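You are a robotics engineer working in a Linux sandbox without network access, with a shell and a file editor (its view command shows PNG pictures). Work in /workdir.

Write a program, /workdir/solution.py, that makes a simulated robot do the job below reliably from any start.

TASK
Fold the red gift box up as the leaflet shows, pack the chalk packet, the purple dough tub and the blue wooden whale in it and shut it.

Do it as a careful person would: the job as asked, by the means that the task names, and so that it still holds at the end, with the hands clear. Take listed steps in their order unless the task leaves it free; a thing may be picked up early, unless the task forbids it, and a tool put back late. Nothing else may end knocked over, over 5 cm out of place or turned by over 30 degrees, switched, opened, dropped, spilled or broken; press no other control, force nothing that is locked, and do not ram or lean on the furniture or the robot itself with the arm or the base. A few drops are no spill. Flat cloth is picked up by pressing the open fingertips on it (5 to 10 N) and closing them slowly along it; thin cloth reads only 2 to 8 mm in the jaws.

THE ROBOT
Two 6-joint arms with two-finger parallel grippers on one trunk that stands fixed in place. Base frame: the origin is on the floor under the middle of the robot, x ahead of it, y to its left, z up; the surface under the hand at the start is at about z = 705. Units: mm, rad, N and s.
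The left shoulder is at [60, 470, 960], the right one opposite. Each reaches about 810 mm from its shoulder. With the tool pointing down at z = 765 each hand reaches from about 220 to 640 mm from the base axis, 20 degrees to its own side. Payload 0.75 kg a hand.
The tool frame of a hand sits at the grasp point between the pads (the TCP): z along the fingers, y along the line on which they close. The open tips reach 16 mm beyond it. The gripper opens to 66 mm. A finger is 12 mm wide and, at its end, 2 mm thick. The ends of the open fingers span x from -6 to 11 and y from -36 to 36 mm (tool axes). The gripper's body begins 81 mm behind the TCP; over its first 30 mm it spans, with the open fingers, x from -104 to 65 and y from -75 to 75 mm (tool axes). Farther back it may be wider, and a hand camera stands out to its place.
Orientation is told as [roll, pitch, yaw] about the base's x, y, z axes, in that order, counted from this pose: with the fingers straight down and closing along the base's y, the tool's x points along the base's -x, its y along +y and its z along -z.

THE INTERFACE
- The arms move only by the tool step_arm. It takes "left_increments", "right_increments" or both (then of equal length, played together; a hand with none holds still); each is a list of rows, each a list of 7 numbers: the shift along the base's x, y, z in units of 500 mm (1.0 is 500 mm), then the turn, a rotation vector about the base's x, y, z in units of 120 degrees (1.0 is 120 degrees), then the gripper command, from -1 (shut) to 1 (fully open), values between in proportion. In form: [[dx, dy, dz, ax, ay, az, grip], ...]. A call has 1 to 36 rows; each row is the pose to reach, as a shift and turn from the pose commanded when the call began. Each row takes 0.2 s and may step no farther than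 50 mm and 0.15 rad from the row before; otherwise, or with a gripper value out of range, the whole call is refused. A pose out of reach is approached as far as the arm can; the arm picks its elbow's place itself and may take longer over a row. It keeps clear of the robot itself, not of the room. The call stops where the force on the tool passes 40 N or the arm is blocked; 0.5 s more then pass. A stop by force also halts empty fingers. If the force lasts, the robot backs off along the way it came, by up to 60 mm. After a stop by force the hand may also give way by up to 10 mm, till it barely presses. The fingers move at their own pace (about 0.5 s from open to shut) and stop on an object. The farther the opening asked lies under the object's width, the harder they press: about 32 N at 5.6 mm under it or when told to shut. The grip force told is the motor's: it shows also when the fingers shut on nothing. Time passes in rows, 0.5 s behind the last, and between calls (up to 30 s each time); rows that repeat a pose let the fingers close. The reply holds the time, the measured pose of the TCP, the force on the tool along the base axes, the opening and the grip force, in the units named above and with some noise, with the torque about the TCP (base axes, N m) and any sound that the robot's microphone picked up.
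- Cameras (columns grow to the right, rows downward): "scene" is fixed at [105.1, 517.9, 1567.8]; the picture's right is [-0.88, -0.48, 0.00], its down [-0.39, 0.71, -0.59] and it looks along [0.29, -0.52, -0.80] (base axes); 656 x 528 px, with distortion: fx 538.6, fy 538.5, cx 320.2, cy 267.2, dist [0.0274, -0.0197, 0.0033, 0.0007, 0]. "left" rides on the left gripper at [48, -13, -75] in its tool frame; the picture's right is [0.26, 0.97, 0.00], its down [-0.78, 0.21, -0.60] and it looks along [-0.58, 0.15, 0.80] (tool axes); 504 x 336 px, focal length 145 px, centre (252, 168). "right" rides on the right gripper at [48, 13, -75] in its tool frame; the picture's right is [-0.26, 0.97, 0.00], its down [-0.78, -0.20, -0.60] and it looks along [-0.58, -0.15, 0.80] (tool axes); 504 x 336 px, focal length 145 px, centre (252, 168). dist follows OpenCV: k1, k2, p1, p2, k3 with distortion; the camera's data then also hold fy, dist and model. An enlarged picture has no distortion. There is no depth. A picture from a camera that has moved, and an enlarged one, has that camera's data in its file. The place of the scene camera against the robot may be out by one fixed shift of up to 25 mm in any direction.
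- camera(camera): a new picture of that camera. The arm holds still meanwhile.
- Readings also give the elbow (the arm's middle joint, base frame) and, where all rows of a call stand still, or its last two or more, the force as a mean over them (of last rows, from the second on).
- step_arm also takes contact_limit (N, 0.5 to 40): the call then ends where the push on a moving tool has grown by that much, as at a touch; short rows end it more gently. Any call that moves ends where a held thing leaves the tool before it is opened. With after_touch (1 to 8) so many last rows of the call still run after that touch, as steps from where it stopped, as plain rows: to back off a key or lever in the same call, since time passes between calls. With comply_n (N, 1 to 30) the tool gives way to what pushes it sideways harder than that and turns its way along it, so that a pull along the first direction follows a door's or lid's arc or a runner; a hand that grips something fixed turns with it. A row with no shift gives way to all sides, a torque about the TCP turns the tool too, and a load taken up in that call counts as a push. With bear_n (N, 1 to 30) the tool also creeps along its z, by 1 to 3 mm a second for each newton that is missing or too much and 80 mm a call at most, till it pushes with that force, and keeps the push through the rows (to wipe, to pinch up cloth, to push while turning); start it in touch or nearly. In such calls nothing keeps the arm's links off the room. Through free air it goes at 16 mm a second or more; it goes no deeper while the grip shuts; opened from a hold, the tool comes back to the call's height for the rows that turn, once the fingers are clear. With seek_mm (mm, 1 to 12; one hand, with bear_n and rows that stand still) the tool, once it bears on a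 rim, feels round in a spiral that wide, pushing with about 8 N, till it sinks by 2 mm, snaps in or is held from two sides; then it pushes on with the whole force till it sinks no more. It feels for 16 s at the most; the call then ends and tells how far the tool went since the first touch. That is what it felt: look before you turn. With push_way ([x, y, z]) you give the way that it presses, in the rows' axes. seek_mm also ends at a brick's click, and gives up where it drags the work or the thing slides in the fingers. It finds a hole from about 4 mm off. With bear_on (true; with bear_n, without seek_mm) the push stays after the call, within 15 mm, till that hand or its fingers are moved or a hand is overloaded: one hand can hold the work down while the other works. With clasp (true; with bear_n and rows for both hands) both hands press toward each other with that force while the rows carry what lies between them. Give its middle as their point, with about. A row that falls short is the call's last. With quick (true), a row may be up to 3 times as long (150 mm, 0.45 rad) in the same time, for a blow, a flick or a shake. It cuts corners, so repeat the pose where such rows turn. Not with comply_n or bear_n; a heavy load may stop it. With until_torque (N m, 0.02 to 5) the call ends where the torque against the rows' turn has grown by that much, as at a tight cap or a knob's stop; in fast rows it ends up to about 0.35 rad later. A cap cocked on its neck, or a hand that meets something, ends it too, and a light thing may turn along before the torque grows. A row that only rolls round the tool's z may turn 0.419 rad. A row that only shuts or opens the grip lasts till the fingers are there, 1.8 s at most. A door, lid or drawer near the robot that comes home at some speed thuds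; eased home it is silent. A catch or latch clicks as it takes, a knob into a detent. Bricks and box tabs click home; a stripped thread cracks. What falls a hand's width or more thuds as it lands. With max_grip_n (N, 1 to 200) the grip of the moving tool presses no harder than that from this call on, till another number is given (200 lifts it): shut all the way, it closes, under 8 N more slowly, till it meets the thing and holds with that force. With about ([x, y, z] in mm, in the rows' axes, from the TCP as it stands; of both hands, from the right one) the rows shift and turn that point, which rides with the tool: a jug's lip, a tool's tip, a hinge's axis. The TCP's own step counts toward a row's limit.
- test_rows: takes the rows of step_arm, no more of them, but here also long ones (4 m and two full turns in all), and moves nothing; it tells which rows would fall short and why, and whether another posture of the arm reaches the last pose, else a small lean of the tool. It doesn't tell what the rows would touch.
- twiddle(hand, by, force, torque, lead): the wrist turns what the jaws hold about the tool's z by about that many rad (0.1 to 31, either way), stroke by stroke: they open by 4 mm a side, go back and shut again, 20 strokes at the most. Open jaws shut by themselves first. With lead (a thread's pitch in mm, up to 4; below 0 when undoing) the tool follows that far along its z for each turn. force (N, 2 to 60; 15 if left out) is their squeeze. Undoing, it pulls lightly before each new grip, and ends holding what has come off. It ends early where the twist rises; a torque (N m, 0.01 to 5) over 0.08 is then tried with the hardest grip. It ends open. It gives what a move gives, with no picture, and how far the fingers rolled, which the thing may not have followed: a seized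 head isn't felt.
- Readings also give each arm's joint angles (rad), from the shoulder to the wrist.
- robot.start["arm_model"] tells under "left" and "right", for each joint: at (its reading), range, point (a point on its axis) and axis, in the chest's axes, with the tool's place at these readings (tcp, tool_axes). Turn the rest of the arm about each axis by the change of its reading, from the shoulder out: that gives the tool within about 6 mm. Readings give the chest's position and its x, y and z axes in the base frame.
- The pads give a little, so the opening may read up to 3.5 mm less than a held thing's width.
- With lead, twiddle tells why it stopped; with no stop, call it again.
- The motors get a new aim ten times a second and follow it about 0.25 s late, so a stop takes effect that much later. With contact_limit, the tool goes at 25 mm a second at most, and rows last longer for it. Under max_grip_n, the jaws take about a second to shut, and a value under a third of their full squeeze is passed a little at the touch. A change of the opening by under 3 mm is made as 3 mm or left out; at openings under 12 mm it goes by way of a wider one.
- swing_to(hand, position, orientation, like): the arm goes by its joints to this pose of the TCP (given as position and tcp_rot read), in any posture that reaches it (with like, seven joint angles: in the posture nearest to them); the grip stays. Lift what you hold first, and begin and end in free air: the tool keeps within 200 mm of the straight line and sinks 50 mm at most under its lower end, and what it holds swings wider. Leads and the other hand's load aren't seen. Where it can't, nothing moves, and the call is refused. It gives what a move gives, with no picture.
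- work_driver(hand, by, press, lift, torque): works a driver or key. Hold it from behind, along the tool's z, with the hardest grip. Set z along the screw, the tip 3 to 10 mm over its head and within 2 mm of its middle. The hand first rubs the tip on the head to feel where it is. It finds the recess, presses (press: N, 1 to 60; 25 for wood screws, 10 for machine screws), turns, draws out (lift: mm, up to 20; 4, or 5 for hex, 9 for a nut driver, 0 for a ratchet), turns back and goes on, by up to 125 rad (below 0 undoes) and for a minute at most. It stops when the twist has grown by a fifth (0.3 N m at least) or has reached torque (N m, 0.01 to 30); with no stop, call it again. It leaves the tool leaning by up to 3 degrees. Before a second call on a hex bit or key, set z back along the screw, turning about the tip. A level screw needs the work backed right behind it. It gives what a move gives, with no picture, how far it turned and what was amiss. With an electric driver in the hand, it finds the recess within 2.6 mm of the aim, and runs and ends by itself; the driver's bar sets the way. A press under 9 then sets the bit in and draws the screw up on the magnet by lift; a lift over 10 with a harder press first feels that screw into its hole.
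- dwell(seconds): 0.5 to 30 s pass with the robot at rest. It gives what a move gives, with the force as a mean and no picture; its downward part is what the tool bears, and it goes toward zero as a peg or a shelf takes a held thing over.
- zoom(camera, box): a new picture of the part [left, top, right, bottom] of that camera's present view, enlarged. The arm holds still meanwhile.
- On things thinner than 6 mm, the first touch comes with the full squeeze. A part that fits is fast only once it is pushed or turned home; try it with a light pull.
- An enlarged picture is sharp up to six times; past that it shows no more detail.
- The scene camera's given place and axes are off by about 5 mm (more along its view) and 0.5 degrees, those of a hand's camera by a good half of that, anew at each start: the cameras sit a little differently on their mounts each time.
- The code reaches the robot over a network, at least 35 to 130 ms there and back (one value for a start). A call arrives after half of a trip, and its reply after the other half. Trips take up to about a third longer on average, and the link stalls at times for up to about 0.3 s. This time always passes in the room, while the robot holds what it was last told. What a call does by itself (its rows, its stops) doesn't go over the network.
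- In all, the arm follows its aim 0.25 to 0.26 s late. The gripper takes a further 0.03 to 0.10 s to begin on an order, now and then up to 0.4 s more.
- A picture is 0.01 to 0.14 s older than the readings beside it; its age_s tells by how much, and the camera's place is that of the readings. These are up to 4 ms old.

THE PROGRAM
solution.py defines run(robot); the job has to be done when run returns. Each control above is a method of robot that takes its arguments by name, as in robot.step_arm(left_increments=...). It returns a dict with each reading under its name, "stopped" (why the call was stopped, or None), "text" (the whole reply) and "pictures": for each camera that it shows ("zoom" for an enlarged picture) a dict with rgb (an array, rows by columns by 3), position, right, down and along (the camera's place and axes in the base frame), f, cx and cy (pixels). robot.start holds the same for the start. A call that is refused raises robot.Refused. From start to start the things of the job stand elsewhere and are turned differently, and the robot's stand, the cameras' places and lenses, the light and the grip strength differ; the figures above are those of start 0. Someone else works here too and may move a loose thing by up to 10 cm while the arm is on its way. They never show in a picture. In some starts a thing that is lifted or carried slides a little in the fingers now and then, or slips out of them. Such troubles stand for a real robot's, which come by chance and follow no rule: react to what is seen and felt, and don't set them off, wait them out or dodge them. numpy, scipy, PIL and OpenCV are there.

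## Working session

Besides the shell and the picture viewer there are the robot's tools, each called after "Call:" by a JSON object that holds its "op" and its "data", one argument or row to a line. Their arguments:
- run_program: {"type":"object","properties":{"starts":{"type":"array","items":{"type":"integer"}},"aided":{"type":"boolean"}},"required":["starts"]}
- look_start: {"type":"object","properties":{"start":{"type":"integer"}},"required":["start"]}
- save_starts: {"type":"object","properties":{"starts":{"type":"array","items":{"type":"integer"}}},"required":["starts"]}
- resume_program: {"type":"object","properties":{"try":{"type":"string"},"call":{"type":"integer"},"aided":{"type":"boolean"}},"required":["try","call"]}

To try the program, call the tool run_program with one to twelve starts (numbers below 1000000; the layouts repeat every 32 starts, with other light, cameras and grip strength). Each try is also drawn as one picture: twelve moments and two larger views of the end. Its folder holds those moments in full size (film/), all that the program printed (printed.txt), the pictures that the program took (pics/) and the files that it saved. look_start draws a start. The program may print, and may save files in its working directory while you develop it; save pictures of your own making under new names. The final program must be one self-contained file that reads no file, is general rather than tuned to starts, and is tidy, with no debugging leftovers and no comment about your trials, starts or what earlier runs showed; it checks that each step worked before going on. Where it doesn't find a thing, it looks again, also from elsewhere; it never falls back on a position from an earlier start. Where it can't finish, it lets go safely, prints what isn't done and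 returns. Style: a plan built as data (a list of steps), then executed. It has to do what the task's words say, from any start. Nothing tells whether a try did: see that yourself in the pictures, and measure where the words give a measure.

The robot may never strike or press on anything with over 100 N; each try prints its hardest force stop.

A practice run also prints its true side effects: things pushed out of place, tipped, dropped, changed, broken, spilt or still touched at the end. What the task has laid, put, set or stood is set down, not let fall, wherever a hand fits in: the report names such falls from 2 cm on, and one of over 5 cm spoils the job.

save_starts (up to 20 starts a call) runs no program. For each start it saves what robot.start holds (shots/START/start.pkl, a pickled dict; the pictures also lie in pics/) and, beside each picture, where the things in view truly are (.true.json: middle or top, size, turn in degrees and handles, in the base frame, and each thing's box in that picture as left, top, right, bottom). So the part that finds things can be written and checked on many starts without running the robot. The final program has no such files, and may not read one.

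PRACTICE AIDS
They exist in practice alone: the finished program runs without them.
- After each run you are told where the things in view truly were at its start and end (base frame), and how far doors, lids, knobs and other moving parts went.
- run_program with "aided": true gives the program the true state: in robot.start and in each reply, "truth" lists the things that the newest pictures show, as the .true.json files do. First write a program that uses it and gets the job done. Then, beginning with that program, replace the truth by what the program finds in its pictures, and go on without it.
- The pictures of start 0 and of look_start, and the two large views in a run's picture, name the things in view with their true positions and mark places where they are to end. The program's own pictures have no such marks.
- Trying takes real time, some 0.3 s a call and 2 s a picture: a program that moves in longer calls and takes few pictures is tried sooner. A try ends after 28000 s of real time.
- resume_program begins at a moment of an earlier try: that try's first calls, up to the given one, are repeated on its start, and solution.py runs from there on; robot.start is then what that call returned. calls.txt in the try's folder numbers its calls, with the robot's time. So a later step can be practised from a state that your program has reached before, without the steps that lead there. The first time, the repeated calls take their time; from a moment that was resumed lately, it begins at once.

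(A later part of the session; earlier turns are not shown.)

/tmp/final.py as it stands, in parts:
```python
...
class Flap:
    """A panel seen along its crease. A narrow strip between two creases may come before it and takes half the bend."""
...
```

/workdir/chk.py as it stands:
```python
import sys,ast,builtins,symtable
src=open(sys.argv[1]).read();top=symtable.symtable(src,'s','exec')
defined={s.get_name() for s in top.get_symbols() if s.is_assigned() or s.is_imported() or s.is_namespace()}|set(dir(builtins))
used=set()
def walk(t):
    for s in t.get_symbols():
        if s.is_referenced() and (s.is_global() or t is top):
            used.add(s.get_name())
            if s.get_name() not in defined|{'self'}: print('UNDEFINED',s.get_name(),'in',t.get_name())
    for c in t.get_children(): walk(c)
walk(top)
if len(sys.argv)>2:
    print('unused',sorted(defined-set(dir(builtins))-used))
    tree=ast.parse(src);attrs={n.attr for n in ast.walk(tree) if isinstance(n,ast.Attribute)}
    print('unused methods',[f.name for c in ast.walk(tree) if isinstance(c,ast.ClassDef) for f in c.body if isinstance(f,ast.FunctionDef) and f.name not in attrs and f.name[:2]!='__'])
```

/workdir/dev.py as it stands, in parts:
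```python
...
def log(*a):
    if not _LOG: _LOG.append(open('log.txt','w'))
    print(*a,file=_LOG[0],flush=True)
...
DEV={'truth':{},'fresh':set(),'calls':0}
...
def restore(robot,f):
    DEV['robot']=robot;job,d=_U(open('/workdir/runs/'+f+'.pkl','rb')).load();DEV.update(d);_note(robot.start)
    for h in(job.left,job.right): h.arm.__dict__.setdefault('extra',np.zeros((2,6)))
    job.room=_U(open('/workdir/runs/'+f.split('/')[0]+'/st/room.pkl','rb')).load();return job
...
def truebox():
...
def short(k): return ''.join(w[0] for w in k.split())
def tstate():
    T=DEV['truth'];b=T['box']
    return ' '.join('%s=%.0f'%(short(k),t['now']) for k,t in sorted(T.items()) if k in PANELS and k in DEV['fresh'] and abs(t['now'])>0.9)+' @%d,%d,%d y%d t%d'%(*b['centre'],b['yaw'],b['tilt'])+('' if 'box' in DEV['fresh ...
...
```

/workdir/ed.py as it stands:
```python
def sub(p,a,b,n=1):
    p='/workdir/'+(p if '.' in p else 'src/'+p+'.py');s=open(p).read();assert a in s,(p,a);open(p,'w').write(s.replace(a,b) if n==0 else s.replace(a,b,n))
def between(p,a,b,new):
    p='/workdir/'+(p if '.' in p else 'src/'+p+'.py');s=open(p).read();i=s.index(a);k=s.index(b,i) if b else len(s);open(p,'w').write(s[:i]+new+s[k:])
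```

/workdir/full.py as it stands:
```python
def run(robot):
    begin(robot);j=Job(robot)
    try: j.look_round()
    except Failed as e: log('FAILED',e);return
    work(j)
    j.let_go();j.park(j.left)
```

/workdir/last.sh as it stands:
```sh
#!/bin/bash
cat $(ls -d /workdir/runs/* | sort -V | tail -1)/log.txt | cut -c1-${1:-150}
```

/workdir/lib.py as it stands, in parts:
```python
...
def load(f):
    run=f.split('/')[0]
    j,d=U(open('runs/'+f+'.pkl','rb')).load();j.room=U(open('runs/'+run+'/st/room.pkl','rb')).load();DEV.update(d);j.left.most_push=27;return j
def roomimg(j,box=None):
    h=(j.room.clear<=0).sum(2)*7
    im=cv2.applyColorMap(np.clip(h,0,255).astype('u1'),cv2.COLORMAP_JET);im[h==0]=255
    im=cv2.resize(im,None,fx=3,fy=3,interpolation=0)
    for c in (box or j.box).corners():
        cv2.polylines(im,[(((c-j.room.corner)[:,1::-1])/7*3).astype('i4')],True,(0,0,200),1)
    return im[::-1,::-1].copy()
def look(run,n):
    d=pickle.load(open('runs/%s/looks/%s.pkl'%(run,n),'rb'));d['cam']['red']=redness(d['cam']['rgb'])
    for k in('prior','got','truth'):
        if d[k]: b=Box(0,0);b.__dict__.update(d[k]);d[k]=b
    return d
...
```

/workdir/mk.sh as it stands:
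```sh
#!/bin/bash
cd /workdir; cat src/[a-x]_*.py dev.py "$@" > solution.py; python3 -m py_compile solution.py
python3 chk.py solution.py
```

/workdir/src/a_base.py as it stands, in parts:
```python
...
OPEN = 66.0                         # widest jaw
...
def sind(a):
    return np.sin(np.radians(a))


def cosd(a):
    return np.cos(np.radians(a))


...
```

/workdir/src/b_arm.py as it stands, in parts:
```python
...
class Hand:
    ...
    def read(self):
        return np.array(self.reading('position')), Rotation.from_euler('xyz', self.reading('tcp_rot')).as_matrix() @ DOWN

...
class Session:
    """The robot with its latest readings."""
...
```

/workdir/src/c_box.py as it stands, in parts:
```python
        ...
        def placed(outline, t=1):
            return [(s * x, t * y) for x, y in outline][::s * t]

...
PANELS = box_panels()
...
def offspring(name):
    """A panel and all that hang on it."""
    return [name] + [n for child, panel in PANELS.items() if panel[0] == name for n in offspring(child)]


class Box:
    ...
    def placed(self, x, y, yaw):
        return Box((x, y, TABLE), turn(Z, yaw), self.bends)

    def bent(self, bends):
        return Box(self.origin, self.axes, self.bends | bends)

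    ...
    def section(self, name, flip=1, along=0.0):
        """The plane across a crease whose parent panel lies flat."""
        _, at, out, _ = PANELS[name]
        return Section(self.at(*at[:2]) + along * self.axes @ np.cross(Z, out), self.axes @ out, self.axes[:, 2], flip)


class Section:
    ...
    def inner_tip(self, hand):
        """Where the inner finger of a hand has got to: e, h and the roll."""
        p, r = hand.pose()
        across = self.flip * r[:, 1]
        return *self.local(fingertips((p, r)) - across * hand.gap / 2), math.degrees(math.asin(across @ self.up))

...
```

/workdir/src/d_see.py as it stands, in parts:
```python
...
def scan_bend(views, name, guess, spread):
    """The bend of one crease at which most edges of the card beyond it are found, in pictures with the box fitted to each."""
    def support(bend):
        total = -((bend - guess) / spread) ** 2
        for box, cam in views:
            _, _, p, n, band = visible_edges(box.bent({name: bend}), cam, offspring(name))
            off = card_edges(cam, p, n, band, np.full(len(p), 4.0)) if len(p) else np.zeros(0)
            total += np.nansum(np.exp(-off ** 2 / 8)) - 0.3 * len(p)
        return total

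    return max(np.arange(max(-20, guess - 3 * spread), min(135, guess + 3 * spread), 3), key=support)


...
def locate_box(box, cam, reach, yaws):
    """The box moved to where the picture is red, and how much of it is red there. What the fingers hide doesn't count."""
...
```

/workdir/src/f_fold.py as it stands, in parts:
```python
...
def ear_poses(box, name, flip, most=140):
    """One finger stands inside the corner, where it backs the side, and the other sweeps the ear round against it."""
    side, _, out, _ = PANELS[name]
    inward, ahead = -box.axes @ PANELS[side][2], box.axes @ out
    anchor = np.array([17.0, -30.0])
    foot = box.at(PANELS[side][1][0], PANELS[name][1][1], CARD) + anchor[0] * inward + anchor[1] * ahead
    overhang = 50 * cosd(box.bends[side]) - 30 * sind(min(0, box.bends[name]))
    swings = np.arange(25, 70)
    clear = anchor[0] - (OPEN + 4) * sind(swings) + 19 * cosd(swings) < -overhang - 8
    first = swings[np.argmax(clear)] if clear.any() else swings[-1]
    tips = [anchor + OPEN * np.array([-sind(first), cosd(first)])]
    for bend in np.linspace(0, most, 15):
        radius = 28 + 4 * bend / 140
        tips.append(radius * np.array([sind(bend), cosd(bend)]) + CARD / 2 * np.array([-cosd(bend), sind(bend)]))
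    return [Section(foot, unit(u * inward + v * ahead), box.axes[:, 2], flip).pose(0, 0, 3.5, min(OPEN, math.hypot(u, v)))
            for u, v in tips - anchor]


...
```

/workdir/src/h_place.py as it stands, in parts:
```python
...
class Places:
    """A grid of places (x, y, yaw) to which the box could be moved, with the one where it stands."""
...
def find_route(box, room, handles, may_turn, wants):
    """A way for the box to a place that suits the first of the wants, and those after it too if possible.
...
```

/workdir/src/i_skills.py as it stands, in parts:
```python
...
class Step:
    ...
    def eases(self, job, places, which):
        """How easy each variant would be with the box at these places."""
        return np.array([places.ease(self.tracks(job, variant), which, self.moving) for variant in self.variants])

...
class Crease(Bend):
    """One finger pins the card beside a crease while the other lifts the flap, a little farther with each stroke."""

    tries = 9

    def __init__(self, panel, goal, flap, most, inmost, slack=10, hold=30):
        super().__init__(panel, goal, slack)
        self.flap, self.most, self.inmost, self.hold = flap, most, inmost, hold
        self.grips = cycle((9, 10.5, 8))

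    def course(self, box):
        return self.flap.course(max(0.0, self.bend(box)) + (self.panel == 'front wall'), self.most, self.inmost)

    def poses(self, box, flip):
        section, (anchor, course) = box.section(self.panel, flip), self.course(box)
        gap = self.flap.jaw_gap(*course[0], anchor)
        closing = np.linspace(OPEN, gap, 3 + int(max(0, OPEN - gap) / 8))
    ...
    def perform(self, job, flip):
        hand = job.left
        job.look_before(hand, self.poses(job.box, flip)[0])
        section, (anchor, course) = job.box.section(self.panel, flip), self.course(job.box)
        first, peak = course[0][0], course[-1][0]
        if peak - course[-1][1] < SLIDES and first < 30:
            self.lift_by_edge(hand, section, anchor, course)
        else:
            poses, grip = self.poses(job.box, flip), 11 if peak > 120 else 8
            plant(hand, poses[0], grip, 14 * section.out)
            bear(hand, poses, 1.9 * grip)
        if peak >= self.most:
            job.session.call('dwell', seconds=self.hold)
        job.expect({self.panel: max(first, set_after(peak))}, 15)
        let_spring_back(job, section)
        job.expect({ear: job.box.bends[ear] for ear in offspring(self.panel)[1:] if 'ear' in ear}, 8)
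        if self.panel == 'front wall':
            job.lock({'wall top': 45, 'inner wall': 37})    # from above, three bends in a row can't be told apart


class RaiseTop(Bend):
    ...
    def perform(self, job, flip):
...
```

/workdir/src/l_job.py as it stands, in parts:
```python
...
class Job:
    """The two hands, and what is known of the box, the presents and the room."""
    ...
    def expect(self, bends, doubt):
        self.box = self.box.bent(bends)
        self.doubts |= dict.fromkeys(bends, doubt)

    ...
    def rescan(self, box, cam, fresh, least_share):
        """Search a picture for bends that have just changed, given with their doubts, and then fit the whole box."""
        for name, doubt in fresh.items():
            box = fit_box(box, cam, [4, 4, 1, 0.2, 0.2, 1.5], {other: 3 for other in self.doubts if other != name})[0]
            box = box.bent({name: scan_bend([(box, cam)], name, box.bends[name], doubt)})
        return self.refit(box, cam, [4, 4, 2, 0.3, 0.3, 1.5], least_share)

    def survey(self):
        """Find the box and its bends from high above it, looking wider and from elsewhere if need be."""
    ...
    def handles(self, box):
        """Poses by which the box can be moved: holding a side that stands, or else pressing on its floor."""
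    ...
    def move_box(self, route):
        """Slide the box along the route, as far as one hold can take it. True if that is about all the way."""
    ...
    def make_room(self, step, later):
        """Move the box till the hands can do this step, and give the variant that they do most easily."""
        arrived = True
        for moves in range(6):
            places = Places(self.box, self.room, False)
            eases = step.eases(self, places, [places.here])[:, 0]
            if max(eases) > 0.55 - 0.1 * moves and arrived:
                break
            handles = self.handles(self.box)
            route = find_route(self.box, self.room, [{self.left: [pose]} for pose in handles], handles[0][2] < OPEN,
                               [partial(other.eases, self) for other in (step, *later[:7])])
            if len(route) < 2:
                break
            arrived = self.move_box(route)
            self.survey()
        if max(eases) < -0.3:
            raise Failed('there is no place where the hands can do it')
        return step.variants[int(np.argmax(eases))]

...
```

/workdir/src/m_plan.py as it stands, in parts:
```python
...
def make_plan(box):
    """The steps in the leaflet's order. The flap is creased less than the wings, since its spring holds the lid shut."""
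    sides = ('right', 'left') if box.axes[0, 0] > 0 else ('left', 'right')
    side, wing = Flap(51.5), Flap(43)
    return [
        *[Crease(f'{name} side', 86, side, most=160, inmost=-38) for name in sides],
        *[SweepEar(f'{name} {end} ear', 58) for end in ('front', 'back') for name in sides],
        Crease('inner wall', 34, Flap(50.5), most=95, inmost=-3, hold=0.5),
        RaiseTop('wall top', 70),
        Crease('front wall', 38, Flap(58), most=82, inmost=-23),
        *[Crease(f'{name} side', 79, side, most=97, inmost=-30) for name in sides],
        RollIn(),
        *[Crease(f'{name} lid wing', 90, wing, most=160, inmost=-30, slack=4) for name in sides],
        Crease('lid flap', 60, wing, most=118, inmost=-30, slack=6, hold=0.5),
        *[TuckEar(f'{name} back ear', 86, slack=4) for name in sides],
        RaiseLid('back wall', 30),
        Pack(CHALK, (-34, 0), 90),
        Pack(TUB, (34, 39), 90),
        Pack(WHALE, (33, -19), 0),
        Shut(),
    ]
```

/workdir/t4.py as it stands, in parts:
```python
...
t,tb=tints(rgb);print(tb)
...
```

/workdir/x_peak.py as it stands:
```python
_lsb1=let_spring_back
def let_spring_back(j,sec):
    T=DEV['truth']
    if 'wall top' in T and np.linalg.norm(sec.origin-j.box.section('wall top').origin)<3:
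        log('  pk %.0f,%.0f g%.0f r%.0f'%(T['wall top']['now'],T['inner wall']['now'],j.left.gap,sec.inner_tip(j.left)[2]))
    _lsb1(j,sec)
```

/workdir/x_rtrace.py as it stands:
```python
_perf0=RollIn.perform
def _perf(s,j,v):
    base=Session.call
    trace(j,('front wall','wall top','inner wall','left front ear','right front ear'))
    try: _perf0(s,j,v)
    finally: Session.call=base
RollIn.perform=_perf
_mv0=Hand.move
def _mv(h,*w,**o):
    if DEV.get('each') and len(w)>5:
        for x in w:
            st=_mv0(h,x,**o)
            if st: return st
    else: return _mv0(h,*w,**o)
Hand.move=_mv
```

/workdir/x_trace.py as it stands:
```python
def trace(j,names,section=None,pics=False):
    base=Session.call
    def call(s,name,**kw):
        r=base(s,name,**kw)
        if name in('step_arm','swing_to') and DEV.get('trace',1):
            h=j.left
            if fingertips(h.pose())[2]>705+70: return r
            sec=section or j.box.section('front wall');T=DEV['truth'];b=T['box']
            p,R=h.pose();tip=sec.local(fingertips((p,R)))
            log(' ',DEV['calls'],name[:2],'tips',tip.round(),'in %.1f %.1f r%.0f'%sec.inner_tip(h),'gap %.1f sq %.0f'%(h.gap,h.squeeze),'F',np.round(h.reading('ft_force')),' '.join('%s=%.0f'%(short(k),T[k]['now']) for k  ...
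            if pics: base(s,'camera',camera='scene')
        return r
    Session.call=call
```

```bash
cd /workdir; cat > r.py <<'E'
def run(robot):
    j=restore(robot,'146_start2/st/194');DEV['calls']=180
    j.box=j.box.bent({'right side':84,'right front ear':0,'right back ear':0})
    base=Session.call
    def call(s_,nm,**kw):
        r=base(s_,nm,**kw)
        if nm=='dwell' and kw['seconds']>1:
            for i in range(DEV['n']-1): r=base(s_,nm,**kw)
            h=j.left
            T=DEV['truth'];tb=truebox();sec=tb.section('right side',1)
            r=base(s_,'camera',camera='scene')
            log('   ',DEV['calls'],nm[:2],'in %.1f %.1f r%.0f'%sec.inner_tip(h),'gap %.1f sq %.0f'%(h.gap,h.squeeze),'%.0f %.0f'%(T['right side']['now'],T['right front ear']['now']))
        return r
    Session.call=call
    for n,inm in ((1,-22),(4,-22),(4,-22)):
        DEV['n']=n
        s=Crease('right side', 86, Flap(51.5), most=160, inmost=inm);s.perform(j,1);j.survey();log(tstate())
E
./mk.sh r.py
```

```text
(no output)
```

Call:
{"op": "resume_program", "data": {
  "try": "146_start2",
  "call": 180,
  "aided": true
}}

```text
start 2: the program ran to its end; ended at 739 s after 55 calls; force stops 0; side effects: none; picture: runs/148_start2/film.png
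truly, at the start (base frame, mm): red gift box middle [489.0, 360.0, 706.0], turned 161.0 degrees; chalk packet middle [572.0, -105.0, 720.0], turned -92.0 degrees; red gift box inside top [488.0, 358.0, 708.0], turned 161.0 degrees; purple dough tub middle [486.0, -104.0, 725.0], turned -97.0 degrees; blue wooden whale middle [405.0, -79.0, 720.0], turned -105.0 degrees; red gift box right lid wing middle [323.0, 202.0, 706.0], turned to 0.0 degrees (shut 90.0, open 0.0); red gift box lid middle [425.0, 171.0, 706.0], turned to -0.0 degrees (shut 90.0, open 0.0); red gift box right back ear middle [345.0, 301.0, 706.0], turned to 0.0 degrees (shut 90.0, open 0.0); red gift box back wall middle [456.0, 263.0, 706.0], turned to -0.0 degrees (shut 90.0, open 0.0); tray of presents middle [487.0, -94.0, 712.0], turned -97.0 degrees; red gift box lid flap middle [395.0, 84.0, 706.0], turned to 0.0 degrees (shut 90.0, open 0.0); red gift box right side middle [378.0, 398.0, 706.0], turned to 0.0 degrees (shut 90.0, open 0.0); red gift box left lid wing middle [525.0, 134.0, 706.0], turned to 0.0 degrees (shut 90.0, open 0.0); red gift box left back ear middle [567.0, 226.0, 706.0], turned to 0.0 degrees (shut 90.0, open 0.0); red gift box left side middle [600.0, 323.0, 706.0], turned to 0.0 degrees (shut 90.0, open 0.0); red gift box right front ear middle [411.0, 495.0, 706.0], turned to -0.0 degrees (shut 90.0, open 0.0)
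truly, at the end (base frame, mm): red gift box middle [525.0, 442.0, 707.0], turned 159.0 degrees; chalk packet middle [572.0, -105.0, 720.0], turned -92.0 degrees; red gift box inside top [525.0, 441.0, 708.0], turned 159.0 degrees; purple dough tub middle [486.0, -104.0, 725.0], turned -97.0 degrees; blue wooden whale middle [405.0, -79.0, 720.0], turned -105.0 degrees; red gift box right side middle [438.0, 475.0, 732.0], turned to 86.4 degrees (shut 90.0, open 0.0); red gift box right front ear middle [470.0, 572.0, 732.0], turned to -8.3 degrees (shut 90.0, open 0.0); red gift box right back ear middle [399.0, 381.0, 732.0], turned to -8.5 degrees (shut 90.0, open 0.0); red gift box left side middle [613.0, 410.0, 732.0], turned to 86.7 degrees (shut 90.0, open 0.0); red gift box left front ear middle [654.0, 503.0, 732.0], turned to -11.7 degrees (shut 90.0, open 0.0); red gift box front wall middle [561.0, 538.0, 707.0], turned to 0.1 degrees (shut 90.0, open 0.0); red gift box left back ear middle [582.0, 313.0, 732.0], turned to -11.7 degrees (shut 90.0, open 0.0); red gift box back wall middle [490.0, 346.0, 707.0], turned to -0.0 degrees (shut 90.0, open 0.0); red gift box wall top middle [571.0, 565.0, 707.0], turned to -0.0 degrees (shut 90.0, open 0.0); red gift box inner wall middle [581.0, 592.0, 707.0], turned to -0.0 degrees (shut 90.0, open 0.0); red gift box lid middle [456.0, 256.0, 706.0], turned to 0.0 degrees (shut 90.0, open 0.0)
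truly, parts that move: red gift box right lid wing turns from 90 (shut) to 0 (open) degrees: 0 at the start, 0 to 0.3 on the way, 0.2 at the end; red gift box lid turns from 90 (shut) to 0 (open) degrees: -0 at the start, -0.1 to -0 on the way, 0 at the end; red gift box right back ear turns from 90 (shut) to 0 (open) degrees: 0 at the start, -19.5 to 0 on the way, -8.5 at the end; red gift box back wall turns from 90 (shut) to 0 (open) degrees: -0 at the start, -0 to 0.2 on the way, -0 at the end; red gift box lid flap turns from 90 (shut) to 0 (open) degrees: 0 at the start, 0 to 0 on the way, 0 at the end; red gift box right side turns from 90 (shut) to 0 (open) degrees: 0 at the start, 0 to 144.6 on the way, 86.4 at the end; red gift box left lid wing turns from 90 (shut) to 0 (open) degrees: 0 at the start, 0 to 0 on the way, 0 at the end; red gift box left back ear turns from 90 (shut) to 0 (open) degrees: 0 at the start, -11.7 to 0 on the way, -11.7 at the end
```

```bash
cd /workdir; ./last.sh
```

```text
  l 183 0.93  479,463/162 [-4  5 -1] 
    189 dw in -13.8 6.4 r47 gap 8.4 sq 9 144 -18
  call 190 step_arm row 3 the held thing left the tool; C=M 
  S 195 0.96  493,459/161 [-4  8 -1] rs=86/86 rfe=-8/-8 rbe=-8/-8 
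lbe=-12 lfe=-12 ls=87 rbe=-8 rfe=-8 rs=86 @498,452,707 y161 t0
  l 198 0.84  493,457/160 [-5  6 -1] 
    209 dw in -8.8 6.5 r48 gap 5.9 sq 9 143 -16
  call 210 step_arm row 3 the held thing left the tool; C=M 
  S 215 0.96  508,455/160 [-5  8 -1] rs=86/86 rfe=-7/-7 rbe=-7/-7 
lbe=-12 lfe=-12 ls=87 rbe=-7 rfe=-7 rs=86 @513,448,707 y161 t0
  l 218 0.87  508,454/160 [-5  6 -1] 
    230 dw in -8.9 9.4 r47 gap 3.5 sq 12 144 -19
  S 235 0.96  521,449/159 [-4  8 -1] rs=87/86 rfe=-9/-8 rbe=-8/-8 
lbe=-12 lfe=-12 ls=87 rbe=-8 rfe=-8 rs=86 @525,442,707 y159 t0
```

```bash
cd /workdir; ./mk.sh full.py; cat > t.py <<'E'
exec(open('lib.py').read())
import time
j=load('146_start18/st/71')
plan=make_plan(j.box)
cv2.imwrite('v.png',roomimg(j))
h=j.handles(j.box)
for inm in (-25,-32,-38):
  for k in (0,1): plan[k].inmost=inm
  for mt in (False,True):
    t=time.time()
    r=find_route(j.box,j.room,[{j.left:[p]} for p in h],mt,[partial(o.eases,j) for o in plan[:8]])
    b=j.box;j.box=b.placed(*r[-1]);P=Places(j.box,j.room,False)
    print(inm,mt,r[0].round(),r[-1].round(),len(r),[round(float(o.eases(j,P,[P.here]).max()),1) for o in plan[:8]],round(time.time()-t,1));j.box=b
E
python3 t.py
```

```text
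-25 False [ 313.  165. -148.] [ 313.  165. -148.] 1 [0.4, -2.2, 3.1, -2.2, 2.2, -0.2, -1.5, -1.1] 0.1
-25 True [ 313.  165. -148.] [353. 165. 182.] 3 [1.0, -1.4, 1.8, -0.9, 1.5, -0.7, 1.9, 3.0] 0.6
-32 False [ 313.  165. -148.] [ 313.  165. -148.] 1 [0.2, -2.2, 3.1, -2.2, 2.2, -0.2, -1.5, -1.1] 0.1
-32 True [ 313.  165. -148.] [353. 165. 182.] 3 [1.1, -1.4, 1.8, -0.9, 1.5, -0.7, 1.9, 3.0] 0.4
-38 False [ 313.  165. -148.] [ 313.  165. -148.] 1 [-0.1, -2.2, 3.1, -2.2, 2.2, -0.2, -1.5, -1.1] 0.1
-38 True [ 313.  165. -148.] [353. 165. 182.] 3 [1.2, -1.4, 1.8, -0.9, 1.5, -0.7, 1.9, 3.0] 0.4
```

View /workdir/v.png

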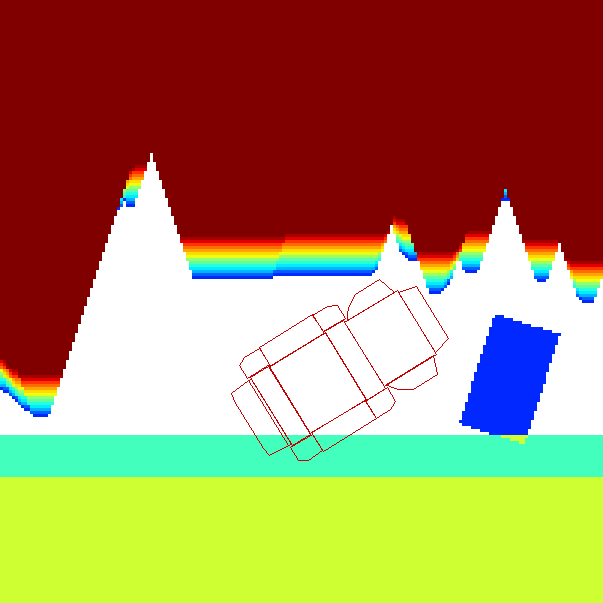

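```bash
cd /workdir; for s in 13 8 10; do sed -n '/mark [0-9]* 11 /,/mark [0-9]* 12 /p' runs/146_start$s/log.txt | grep -v '^ *[Sl] ' | grep -v 'left the tool' | sed 's/st tips \[[^]]*\]//; s/  */ /g' | cut -c1-140 | head -34; done
```

```text
== mark 790 11 roll the front wall over the ears and click it home t2018
 move [451. 496. -16.] [491. 356. 164.] 15
 move [557. 356. 119.] [477. 356. 164.] 5
 try (1, 255, 50) ease 0.7
 miss 5
 834 in -58.7 33.3 r1 gap 66.0 sq 0 F [ 2. 3. -1.] fw=76 wt=48 iw=41 lfe=87 rfe=104 @469,348,707 t0 
 835 in -52.6 79.5 r-34 gap 66.0 sq 0 F [-2. 2. 2.] fw=78 wt=47 iw=41 lfe=87 rfe=100 @470,348,710 t3 
 call 836 step_arm row 20 passed its limit at 58 N 
 836 in -38.9 58.8 r2 gap 30.8 sq 1 F [-1. -0. 5.] fw=91 wt=45 iw=49 lfe=99 rfe=123 @475,348,706 t0 STOP
 837 in -38.0 59.1 r2 gap 30.6 sq 0 F [-2. 0. 4.] fw=90 wt=46 iw=48 lfe=95 rfe=121 @475,348,706 t0 
 838 in -54.6 65.8 r2 gap 65.7 sq 0 F [ 1. 0. -0.] fw=72 wt=53 iw=49 lfe=86 rfe=95 @471,331,706 t0 
 told 2 0.92 fw=52 iw=49 lbe=76 lfe=82 ls=83 rbe=69 rfe=77 rs=77 wt=53 @470,330,707 y162 t0
 try (1, 255, 50) ease 0.7
 miss 6
 861 in -60.9 33.9 r1 gap 66.0 sq 1 F [ 4. 3. -0.] fw=85 wt=48 iw=42 lfe=89 rfe=113 @470,330,708 t1 
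 862 in -52.8 78.9 r-34 gap 66.0 sq 1 F [-4. 4. 1.] fw=87 wt=46 iw=42 lfe=91 rfe=110 @471,330,711 t3 
 863 in -20.7 34.7 r9 gap 25.2 sq 8 F [-11. 2. 25.] fw=89 wt=42 iw=101 lfe=90 rfe=90 @474,329,706 t0 
 864 in -20.2 23.6 r8 gap 24.2 sq 1 F [-0. 0. 1.] fw=88 wt=74 iw=84 lfe=90 rfe=90 @473,328,706 t0 STOP
 865 in -15.4 25.0 r6 gap 13.3 sq 17 F [-0. -1. -1.] fw=89 wt=72 iw=101 lfe=90 rfe=90 @469,325,707 t0 
 866 in -10.3 29.3 r3 gap 8.6 sq 19 F [-1. -0. -2.] fw=90 wt=72 iw=108 lfe=90 rfe=90 @470,327,709 t1 
 867 in -8.0 30.2 r1 gap 8.5 sq 18 F [-2. 0. -1.] fw=90 wt=72 iw=109 lfe=90 rfe=90 @469,330,710 t1 
 868 in -8.0 25.3 r0 gap 8.5 sq 18 F [-4. 1. 6.] fw=90 wt=72 iw=108 lfe=90 rfe=90 @468,329,707 t0 
 call 869 step_arm None ['heard: click, click']
 869 in -7.8 22.3 r0 gap 8.6 sq 18 F [-7. 1. 20.] fw=90 wt=80 iw=100 lfe=90 rfe=90 @469,329,707 t0 
 870 in -35.9 15.7 r0 gap 65.5 sq 0 F [ 3. 0. -2.] fw=90 wt=80 iw=99 lfe=90 rfe=90 @469,329,707 t0 
 try (1, 255, 50) ease 0.6
 880 in -3.6 65.1 r0 gap 65.5 sq 0 F [ 0. -0. 1.] fw=90 wt=80 iw=99 lfe=90 rfe=90 @469,329,707 t0 
 881 in -3.7 56.1 r0 gap 65.3 sq 0 F [-3. 1. 16.] fw=90 wt=82 iw=97 lfe=90 rfe=90 @469,329,706 t0 
 882 in -3.6 54.8 r0 gap 64.6 sq 0 F [-8. 2. 24.] fw=90 wt=91 iw=89 lfe=90 rfe=90 @469,329,707 t0 
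== mark 886 12 fold the left lid wing t2194
== mark 451 11 roll the front wall over the ears and click it home t1011
 move [455. 517. -17.] [415. 377. 163.] 13
 try (1, 255, 50) ease 0.7
 miss 6
 481 in -65.2 36.9 r0 gap 66.1 sq 0 F [ 5. 3. -1.] fw=86 wt=56 iw=33 lfe=93 rfe=97 @416,381,707 t1 
 482 in -55.2 79.0 r-34 gap 66.1 sq 0 F [-1. 3. 1.] fw=87 wt=55 iw=33 lfe=92 rfe=92 @416,381,710 t2 
 483 in -23.7 21.7 r8 gap 24.9 sq 2 F [-3. 0. 5.] fw=89 wt=97 iw=62 lfe=90 rfe=90 @416,381,706 t0 
 484 in -23.7 21.5 r8 gap 24.9 sq 2 F [-3. -0. 5.] fw=89 wt=97 iw=62 lfe=90 rfe=90 @417,381,706 t0 
 485 in -20.2 22.4 r6 gap 19.3 sq 17 F [ 0. -1. 0.] fw=89 wt=84 iw=82 lfe=90 rfe=90 @416,380,706 t0 
 486 in -13.7 24.9 r3 gap 14.0 sq 15 F [ 0. 0. -2.] fw=89 wt=73 iw=99 lfe=90 rfe=90 @415,383,707 t0 
 487 in -10.8 27.5 r1 gap 13.4 sq 13 F [-0. 1. -2.] fw=89 wt=73 iw=100 lfe=90 rfe=90 @415,385,708 t1 
 488 in -10.8 24.3 r0 gap 13.2 sq 13 F [-6. 0. 16.] fw=89 wt=72 iw=100 lfe=90 rfe=90 @415,385,706 t0 
 489 in -11.1 16.5 r-0 gap 13.4 sq 14 F [-3. -0. 19.] fw=89 wt=72 iw=102 lfe=90 rfe=90 @415,385,706 t0 
 490 in -11.1 9.8 r-0 gap 13.7 sq 14 F [-1. 0. 15.] fw=89 wt=71 iw=104 lfe=90 rfe=90 @415,385,706 t0 
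 491 in -10.4 6.7 r-0 gap 12.9 sq 12 F [-6. 0. 27.] fw=90 wt=70 iw=105 lfe=90 rfe=90 @415,385,706 t0 
 492 in -28.6 7.2 r0 gap 65.5 sq 0 F [2. 2. 5.] fw=90 wt=70 iw=105 lfe=90 rfe=90 @411,372,706 t0 
 told 0 0.98 fw=90 iw=104 lbe=77 lfe=90 ls=90 rbe=73 rfe=90 rs=90 wt=70 @410,371,706 y163 t0
 try (1, 255, 50) ease 1.0
 507 in -50.1 19.0 r-0 gap 66.1 sq 0 F [-3. 0. 1.] fw=90 wt=70 iw=104 lfe=90 rfe=90 @410,371,706 t0 
 508 in -23.8 19.2 r8 gap 27.2 sq 0 F [ 2. -1. -2.] fw=90 wt=70 iw=104 lfe=90 rfe=90 @410,371,706 t0 
 509 in -16.6 21.3 r6 gap 12.6 sq 9 F [-2. 1. 0.] fw=90 wt=70 iw=105 lfe=90 rfe=90 @409,370,707 t0 
 510 in -11.0 24.3 r3 gap 8.7 sq 17 F [-0. 0. -2.] fw=90 wt=75 iw=105 lfe=90 rfe=90 @409,373,709 t1 
 511 in -8.5 25.9 r1 gap 8.4 sq 17 F [ 0. 0. -2.] fw=90 wt=75 iw=105 lfe=90 rfe=90 @409,376,710 t1 
 512 in -9.2 20.5 r-0 gap 8.7 sq 17 F [-4. 1. 8.] fw=90 wt=76 iw=104 lfe=90 rfe=90 @408,375,707 t0 
 call 513 step_arm None ['heard: click, click']
 513 in -8.9 15.1 r-0 gap 8.7 sq 17 F [-5. -1. 19.] fw=90 wt=82 iw=99 lfe=90 rfe=90 @408,375,707 t0 
 514 in -36.0 18.3 r-0 gap 65.8 sq 0 F [ 0. -0. -2.] fw=90 wt=82 iw=97 lfe=90 rfe=90 @408,375,707 t0 
 try (1, 255, 50) ease 0.9
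 522 in -2.7 63.8 r-0 gap 65.8 sq 0 F [ 0. -0. 1.] fw=90 wt=82 iw=97 lfe=90 rfe=90 @408,375,707 t0 
 523 in -3.9 63.3 r0 gap 65.8 sq 0 F [ 1. 0. -0.] fw=90 wt=82 iw=97 lfe=90 rfe=90 @408,375,707 t0 
 524 in -3.5 63.8 r0 gap 65.8 sq 0 F [-0. 0. -2.] fw=90 wt=82 iw=97 lfe=90 rfe=90 @408,375,707 t0 
 525 in -3.8 64.4 r0 gap 65.8 sq 0 F [-0. 1. -1.] fw=90 wt=82 iw=97 lfe=90 rfe=90 @408,375,707 t0 
 526 in -4.3 56.7 r0 gap 65.8 sq 0 F [-1. -1. 14.] fw=90 wt=86 iw=93 lfe=90 rfe=90 @408,375,707 t0 
 527 in -4.1 55.5 r-0 gap 64.1 sq 0 F [-6. -1. 30.] fw=90 wt=95 iw=84 lfe=90 rfe=90 @408,375,707 t0 
== mark 542 11 roll the front wall over the ears and click it home t1186
 move [ 358. 351. -179.] [ 298. 351. -179.] 4
 try (1, 210, 30) ease 0.5
 566 in -66.7 34.2 r1 gap 66.0 sq 0 F [ 0. 4. -2.] fw=89 wt=54 iw=31 lfe=95 rfe=104 @291,352,707 t0 
 567 in -57.1 79.1 r-34 gap 66.0 sq 0 F [-1. 3. 2.] fw=90 wt=54 iw=31 lfe=95 rfe=99 @291,352,710 t2 
 568 in -24.3 21.2 r8 gap 24.4 sq 2 F [ 2. -2. 7.] fw=90 wt=97 iw=61 lfe=90 rfe=90 @291,351,706 t0 
 569 in -24.2 21.0 r8 gap 24.4 sq 2 F [-0. -1. 6.] fw=90 wt=97 iw=61 lfe=90 rfe=90 @291,351,706 t0 
 570 in -19.0 22.5 r6 gap 19.4 sq 19 F [ 1. -1. 1.] fw=89 wt=86 iw=78 lfe=90 rfe=90 @291,352,707 t0 
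 571 in -14.3 25.9 r3 gap 16.2 sq 18 F [ 1. 0. -2.] fw=89 wt=79 iw=89 lfe=90 rfe=90 @291,354,708 t1 
 572 in -10.5 27.4 r1 gap 13.0 sq 20 F [ 2. -0. -1.] fw=89 wt=73 iw=99 lfe=90 rfe=90 @291,356,708 t1 
 573 in -9.5 24.3 r-0 gap 12.2 sq 20 F [-4. 1. 27.] fw=89 wt=72 iw=102 lfe=90 rfe=90 @289,355,706 t0 
 574 in -9.4 18.2 r-0 gap 12.1 sq 19 F [-3. -1. 28.] fw=90 wt=71 iw=104 lfe=90 rfe=90 @289,355,706 t0 
 575 in -7.3 10.1 r-0 gap 9.9 sq 18 F [-4. 1. 24.] fw=90 wt=70 iw=108 lfe=90 rfe=90 @290,355,706 t0 
 call 576 step_arm row 28 passed its limit at 41 N ['heard: click, click']
 576 in -6.8 5.3 r-0 gap 8.5 sq 19 F [-2. -1. 9.] fw=90 wt=82 iw=99 lfe=90 rfe=90 @290,355,706 t0 STOP
 577 in -35.0 10.8 r-0 gap 65.8 sq 0 F [ 0. -1. -2.] fw=90 wt=82 iw=97 lfe=90 rfe=90 @290,349,706 t0 
 try (1, 210, 30) ease 0.5
 587 in -3.7 65.4 r0 gap 65.8 sq 0 F [0. 1. 2.] fw=90 wt=82 iw=97 lfe=90 rfe=90 @290,349,706 t0 
 588 in -3.4 54.0 r1 gap 66.0 sq 0 F [ 1. -1. 5.] fw=90 wt=82 iw=97 lfe=90 rfe=90 @290,349,706 t0 
 589 in -4.6 52.3 r0 gap 64.4 sq 0 F [-8. 1. 23.] fw=90 wt=93 iw=86 lfe=90 rfe=90 @290,349,706 t0 
== mark 593 12 fold the left lid wing t1290
```

```bash
cd /workdir; cat > t.py <<'E'
from ed import *
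sub('m_plan',"Crease(f'{name} side', 86, side, most=160, inmost=-38)","Crease(f'{name} side', 86, side, most=160, inmost=-31)")
sub('m_plan',"Crease(f'{name} side', 79, side, most=97, inmost=-30)","Crease(f'{name} side', 84, side, most=97, inmost=-30, slack=20, hold=0.5, tries=2)")
sub('i_skills',"""    tries = 9

    def __init__(self, panel, goal, flap, most, inmost, slack=10, hold=30):
        super().__init__(panel, goal, slack)
        self.flap, self.most, self.inmost, self.hold = flap, most, inmost, hold
""","""    def __init__(self, panel, goal, flap, most, inmost, slack=10, hold=30, tries=9):
        super().__init__(panel, goal, slack)
        self.flap, self.most, self.inmost, self.hold, self.tries = flap, most, inmost, hold, tries
""")
sub('i_skills',"""        job.expect({ear: job.box.bends[ear] for ear in offspring(self.panel)[1:] if 'ear' in ear}, 8)
""","""        ears = {name: job.box.bends[name] for name in offspring(self.panel) if name.endswith('ear')}
        job.expect(*((dict.fromkeys(ears, -12), 15) if peak > 135 else (ears, 8)))      # so far over, the floor splays them
""")
sub('d_see',"np.arange(max(-20, guess - 3 * spread)","np.arange(max(-50 if name.endswith('ear') else -20, guess - 3 * spread)")
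between('f_fold',"    overhang = 50 * cosd","    first = swings","""    splay, swings = min(0, box.bends[name]) - 10, np.arange(25, 75)
    corners = anchor + (OPEN + 4) * np.c_[-sind(swings), cosd(swings)] + 19 * np.c_[cosd(swings), sind(swings)]
    clear = corners @ (-cosd(splay), sind(splay)) > 50 * cosd(box.bends[side]) + 4
""")
between('l_job',"            handles = self.handles(self.box)\n            route","        if max(eases) < -0.3","""            handles = self.handles(self.box)
            may_turn = handles[0][2] < OPEN or moves > 0        # a flat blank is turned only if sliding it isn't enough
            route = find_route(self.box, self.room, [{self.left: [pose]} for pose in handles], may_turn,
                               [partial(other.eases, self) for other in (step, *later[:7])])
            if len(route) > 1:
                arrived = self.move_box(route)
                self.survey()
            elif may_turn:
                break
""")
E
python3 t.py; ./mk.sh full.py; cat > t.py <<'E'
exec(open('lib.py').read())
import glob
j=load('146_start18/st/71')
for f in sorted(glob.glob('runs/14[68]_*/looks/[0-9]*.pkl')):
    run,n=f.split('/')[1],f.split('/')[-1][:-4]
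    d=look(run,n)
    if d['kind']!='S' or not d['truth']: continue
    for sd in('left','right'):
        k=sd+' side'
        if d['doubts'].get(k,0)>10 and d['truth'].bends[k]>75 and d['truth'].bends[sd+' front ear']<20 and int(n)<330 and d['prior'].bends[k]>80:
            ears=[sd+' front ear',sd+' back ear']
            j.box=d['prior'].bent(dict.fromkeys(ears,-12));j.doubts=d['doubts']|dict.fromkeys(ears,15)
            o=[e for e in PANELS if e.endswith('ear') and e not in ears];j.box=j.box.bent({e:d['truth'].bends[e] for e in o})
            fresh={n_:x for n_,x in j.doubts.items() if x>10}
            b=locate_box(j.box,d['cam'],40,j.box.yaw+np.arange(-10,11,5))[0]
            Job.refit=_refit0;ok=j.rescan(b,d['cam'],fresh,0.75)
            print(run,n,ok,'%.2f'%DEV['share'],*['%s %.0f/%.0f(%.0f)'%(short(e),j.box.bends[e],d['truth'].bends[e],j.doubts[e]) for e in [k]+ears])
E
python3 t.py
```

```text
146_start10 118 True 0.92 ls 77/82(2) lfe -0/-0(2) lbe 1/-0(4)
146_start10 144 True 0.89 ls 96/96(2) lfe -41/-41(2) lbe -40/-41(2)
146_start10 243 True 0.77 rs 89/88(2) rfe -13/-13(2) rbe -12/-13(2)
146_start10 246 True 0.80 rs 87/88(2) rfe -11/-13(8) rbe -15/-13(3)
146_start13 163 True 0.99 ls 84/84(2) lfe -2/0(2) lbe -1/0(4)
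146_start13 180 True 0.99 ls 89/89(2) lfe -15/-13(2) lbe -14/-14(2)
146_start13 308 True 0.94 rs 93/93(2) rfe -34/-34(2) rbe -35/-34(2)
146_start2 140 True 0.98 ls 88/88(2) lfe -13/-12(2) lbe -12/-12(2)
146_start2 180 True 0.97 rs 81/84(2) rfe 4/1(2) rbe 1/-0(2)
146_start2 194 True 0.99 rs 96/95(2) rfe -39/-39(2) rbe -38/-39(2)
146_start31 121 True 0.99 ls 78/82(2) lfe -1/-0(2) lbe 1/-0(3)
146_start31 135 True 0.97 ls 94/93(2) lfe -36/-36(2) lbe -36/-36(2)
146_start31 175 True 0.96 rs 84/83(2) rfe -1/-1(2) rbe -6/-1(2)
146_start31 191 True 0.98 rs 96/95(2) rfe -40/-40(2) rbe -40/-40(2)
146_start8 155 True 0.98 rs 84/84(2) rfe -1/-0(4) rbe -0/-0(3)
146_start8 168 True 0.99 rs 87/87(2) rfe -16/-13(2) rbe -14/-13(2)
146_start8 231 True 0.98 ls 90/90(2) lfe 1/-20(3) lbe 3/-20(3)
148_start2 195 True 0.96 rs 86/86(2) rfe -8/-8(2) rbe -8/-8(2)
148_start2 215 True 0.96 rs 86/86(2) rfe -7/-7(2) rbe -7/-7(2)
148_start2 235 True 0.96 rs 87/86(2) rfe -9/-8(2) rbe -8/-8(2)
```

```bash
cd /workdir; sed -n '/mark 212/,/mark 272/p' runs/146_start2/log.txt | cut -c1-170 | tail -14; sed -n '243,262p' runs/146_start2/calls.txt | tr '\n' ';'; ls runs/146_start2/film runs/146_start2/pics | tr '\n' ' ' | cut -c1-1500
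```

```text
  l 235 0.81  469,478/165 [-4 16  5] fw=0/12 rfe=2/-30 rbe=4/-39 lfe=79/70 
  call 236 step_arm row 5 passed its limit at 40 N  
 MISHAP 236 the hand met something on its way down
  S 241 0.79  469,471/166 [-3 10  4] fw=0/12 rfe=2/-30 rbe=4/-39 lfe=78/70 
 try 1 ease 2.3
  l 244 0.81  468,478/165 [-4 17  4] fw=0/12 rfe=3/-30 rbe=4/-39 lfe=79/70 
  call 253 step_arm row 3 the held thing left the tool; C=M 
  call 257 step_arm None ['heard: thud, thud']
  S 260 0.00 REJECT 468,478/165 [ 671 -109    4] rs=93/? rfe=72/? TILT 178
  S 263 0.00 REJECT 468,478/165 [ 671 -109    4] rs=93/? rfe=72/? TILT 178
  S 266 0.00 REJECT 468,478/165 [ 671 -109    4] rs=93/? rfe=72/? TILT 178
  S 269 0.80  211,675/0 [414  89  -1] rs=93/? rfe=72/? TILT 178
  S 272 0.04 REJECT 211,675/0 [414  89  -1] rs=93/? rfe=72/? TILT 178
== mark 272 4 fold the left back ear t540
243 501.6 s dwell;244 501.7 s camera;245 503.7 s step_arm;246 504.6 s step_arm;247 505.6 s step_arm;248 506.6 s step_arm;249 507.5 s step_arm;250 509.7 s step_arm;251 516.0 s step_arm;252 517.0 s dwell;253 518.0 s step_arm;254 520.2 s step_arm;255 521.3 s step_arm;256 522.3 s step_arm;257 523.4 s step_arm;258 525.3 s swing_to;259 526.4 s dwell;260 526.4 s zoom;261 528.3 s swing_to;262 529.3 s dwell;runs/146_start2/film: 00_0s.png 01_26s.png 02_49s.png 03_75s.png 04_101s.png 05_127s.png 06_171s.png 07_233s.png 08_313s.png 09_431s.png 10_537s.png 11_644s.png  runs/146_start2/pics: 000_left.json 000_left.png 000_right.json 000_right.png 000_scene.json 000_scene.png 004_left.json 004_left.png 008_left.json 008_left.png 012_left.json 012_left.png 015_left.json 015_left.png 019_left.json 019_left.png 023_left.json 023_left.png 027_left.json 027_left.png 031_left.json 031_left.png 036_left.json 036_left.png 039_left.json 039_left.png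 043_left.json 043_left.png 046_zoom.json 046_zoom.png 051_right.json 051_right.png 055_right.json 055_right.png 059_right.json 059_right.png 062_right.json 062_right.png 066_right.json 066_right.png 070_right.json 070_right.png 074_right.json 074_right.png 077_right.json 077_right.png 081_zoom.json 081_zoom.png 084_zoom.json 084_zoom.png 089_left.json 089_left.png 099_zoom.json 099_zoom.png 103_left.json 103_left.png 116_left.json 116_left.png 121_zoom.json 121_zoom.png 124_zoom.json 124_zoom.png 127_left.json 127_left.png 141_left.json 141_left.png 145_zoom.json 145_zoom.png 148_zoom.json 148_zoom.png 152_left.json 152_left.png 169_zoom.json 169_zoom.png 172_left.json 172_left.png 187_left.json 187_left.png 192_zoom.json 192_zoom.png 195_zoom.json 195_zoom.png 198_left.json 198_left.png 214_zoom.json 214_zoom.png 217_left.json 217_left.png 230_zoom.json 230_zoom.png 233_left.json 233_left.png 249_zoom.json 249_zoom.png 252_left.json 252_left.png 
```

```bash
cd /workdir; ./mk.sh x_trace.py x_rtrace.py x_peak.py full.py
```

```text
(no output)
```

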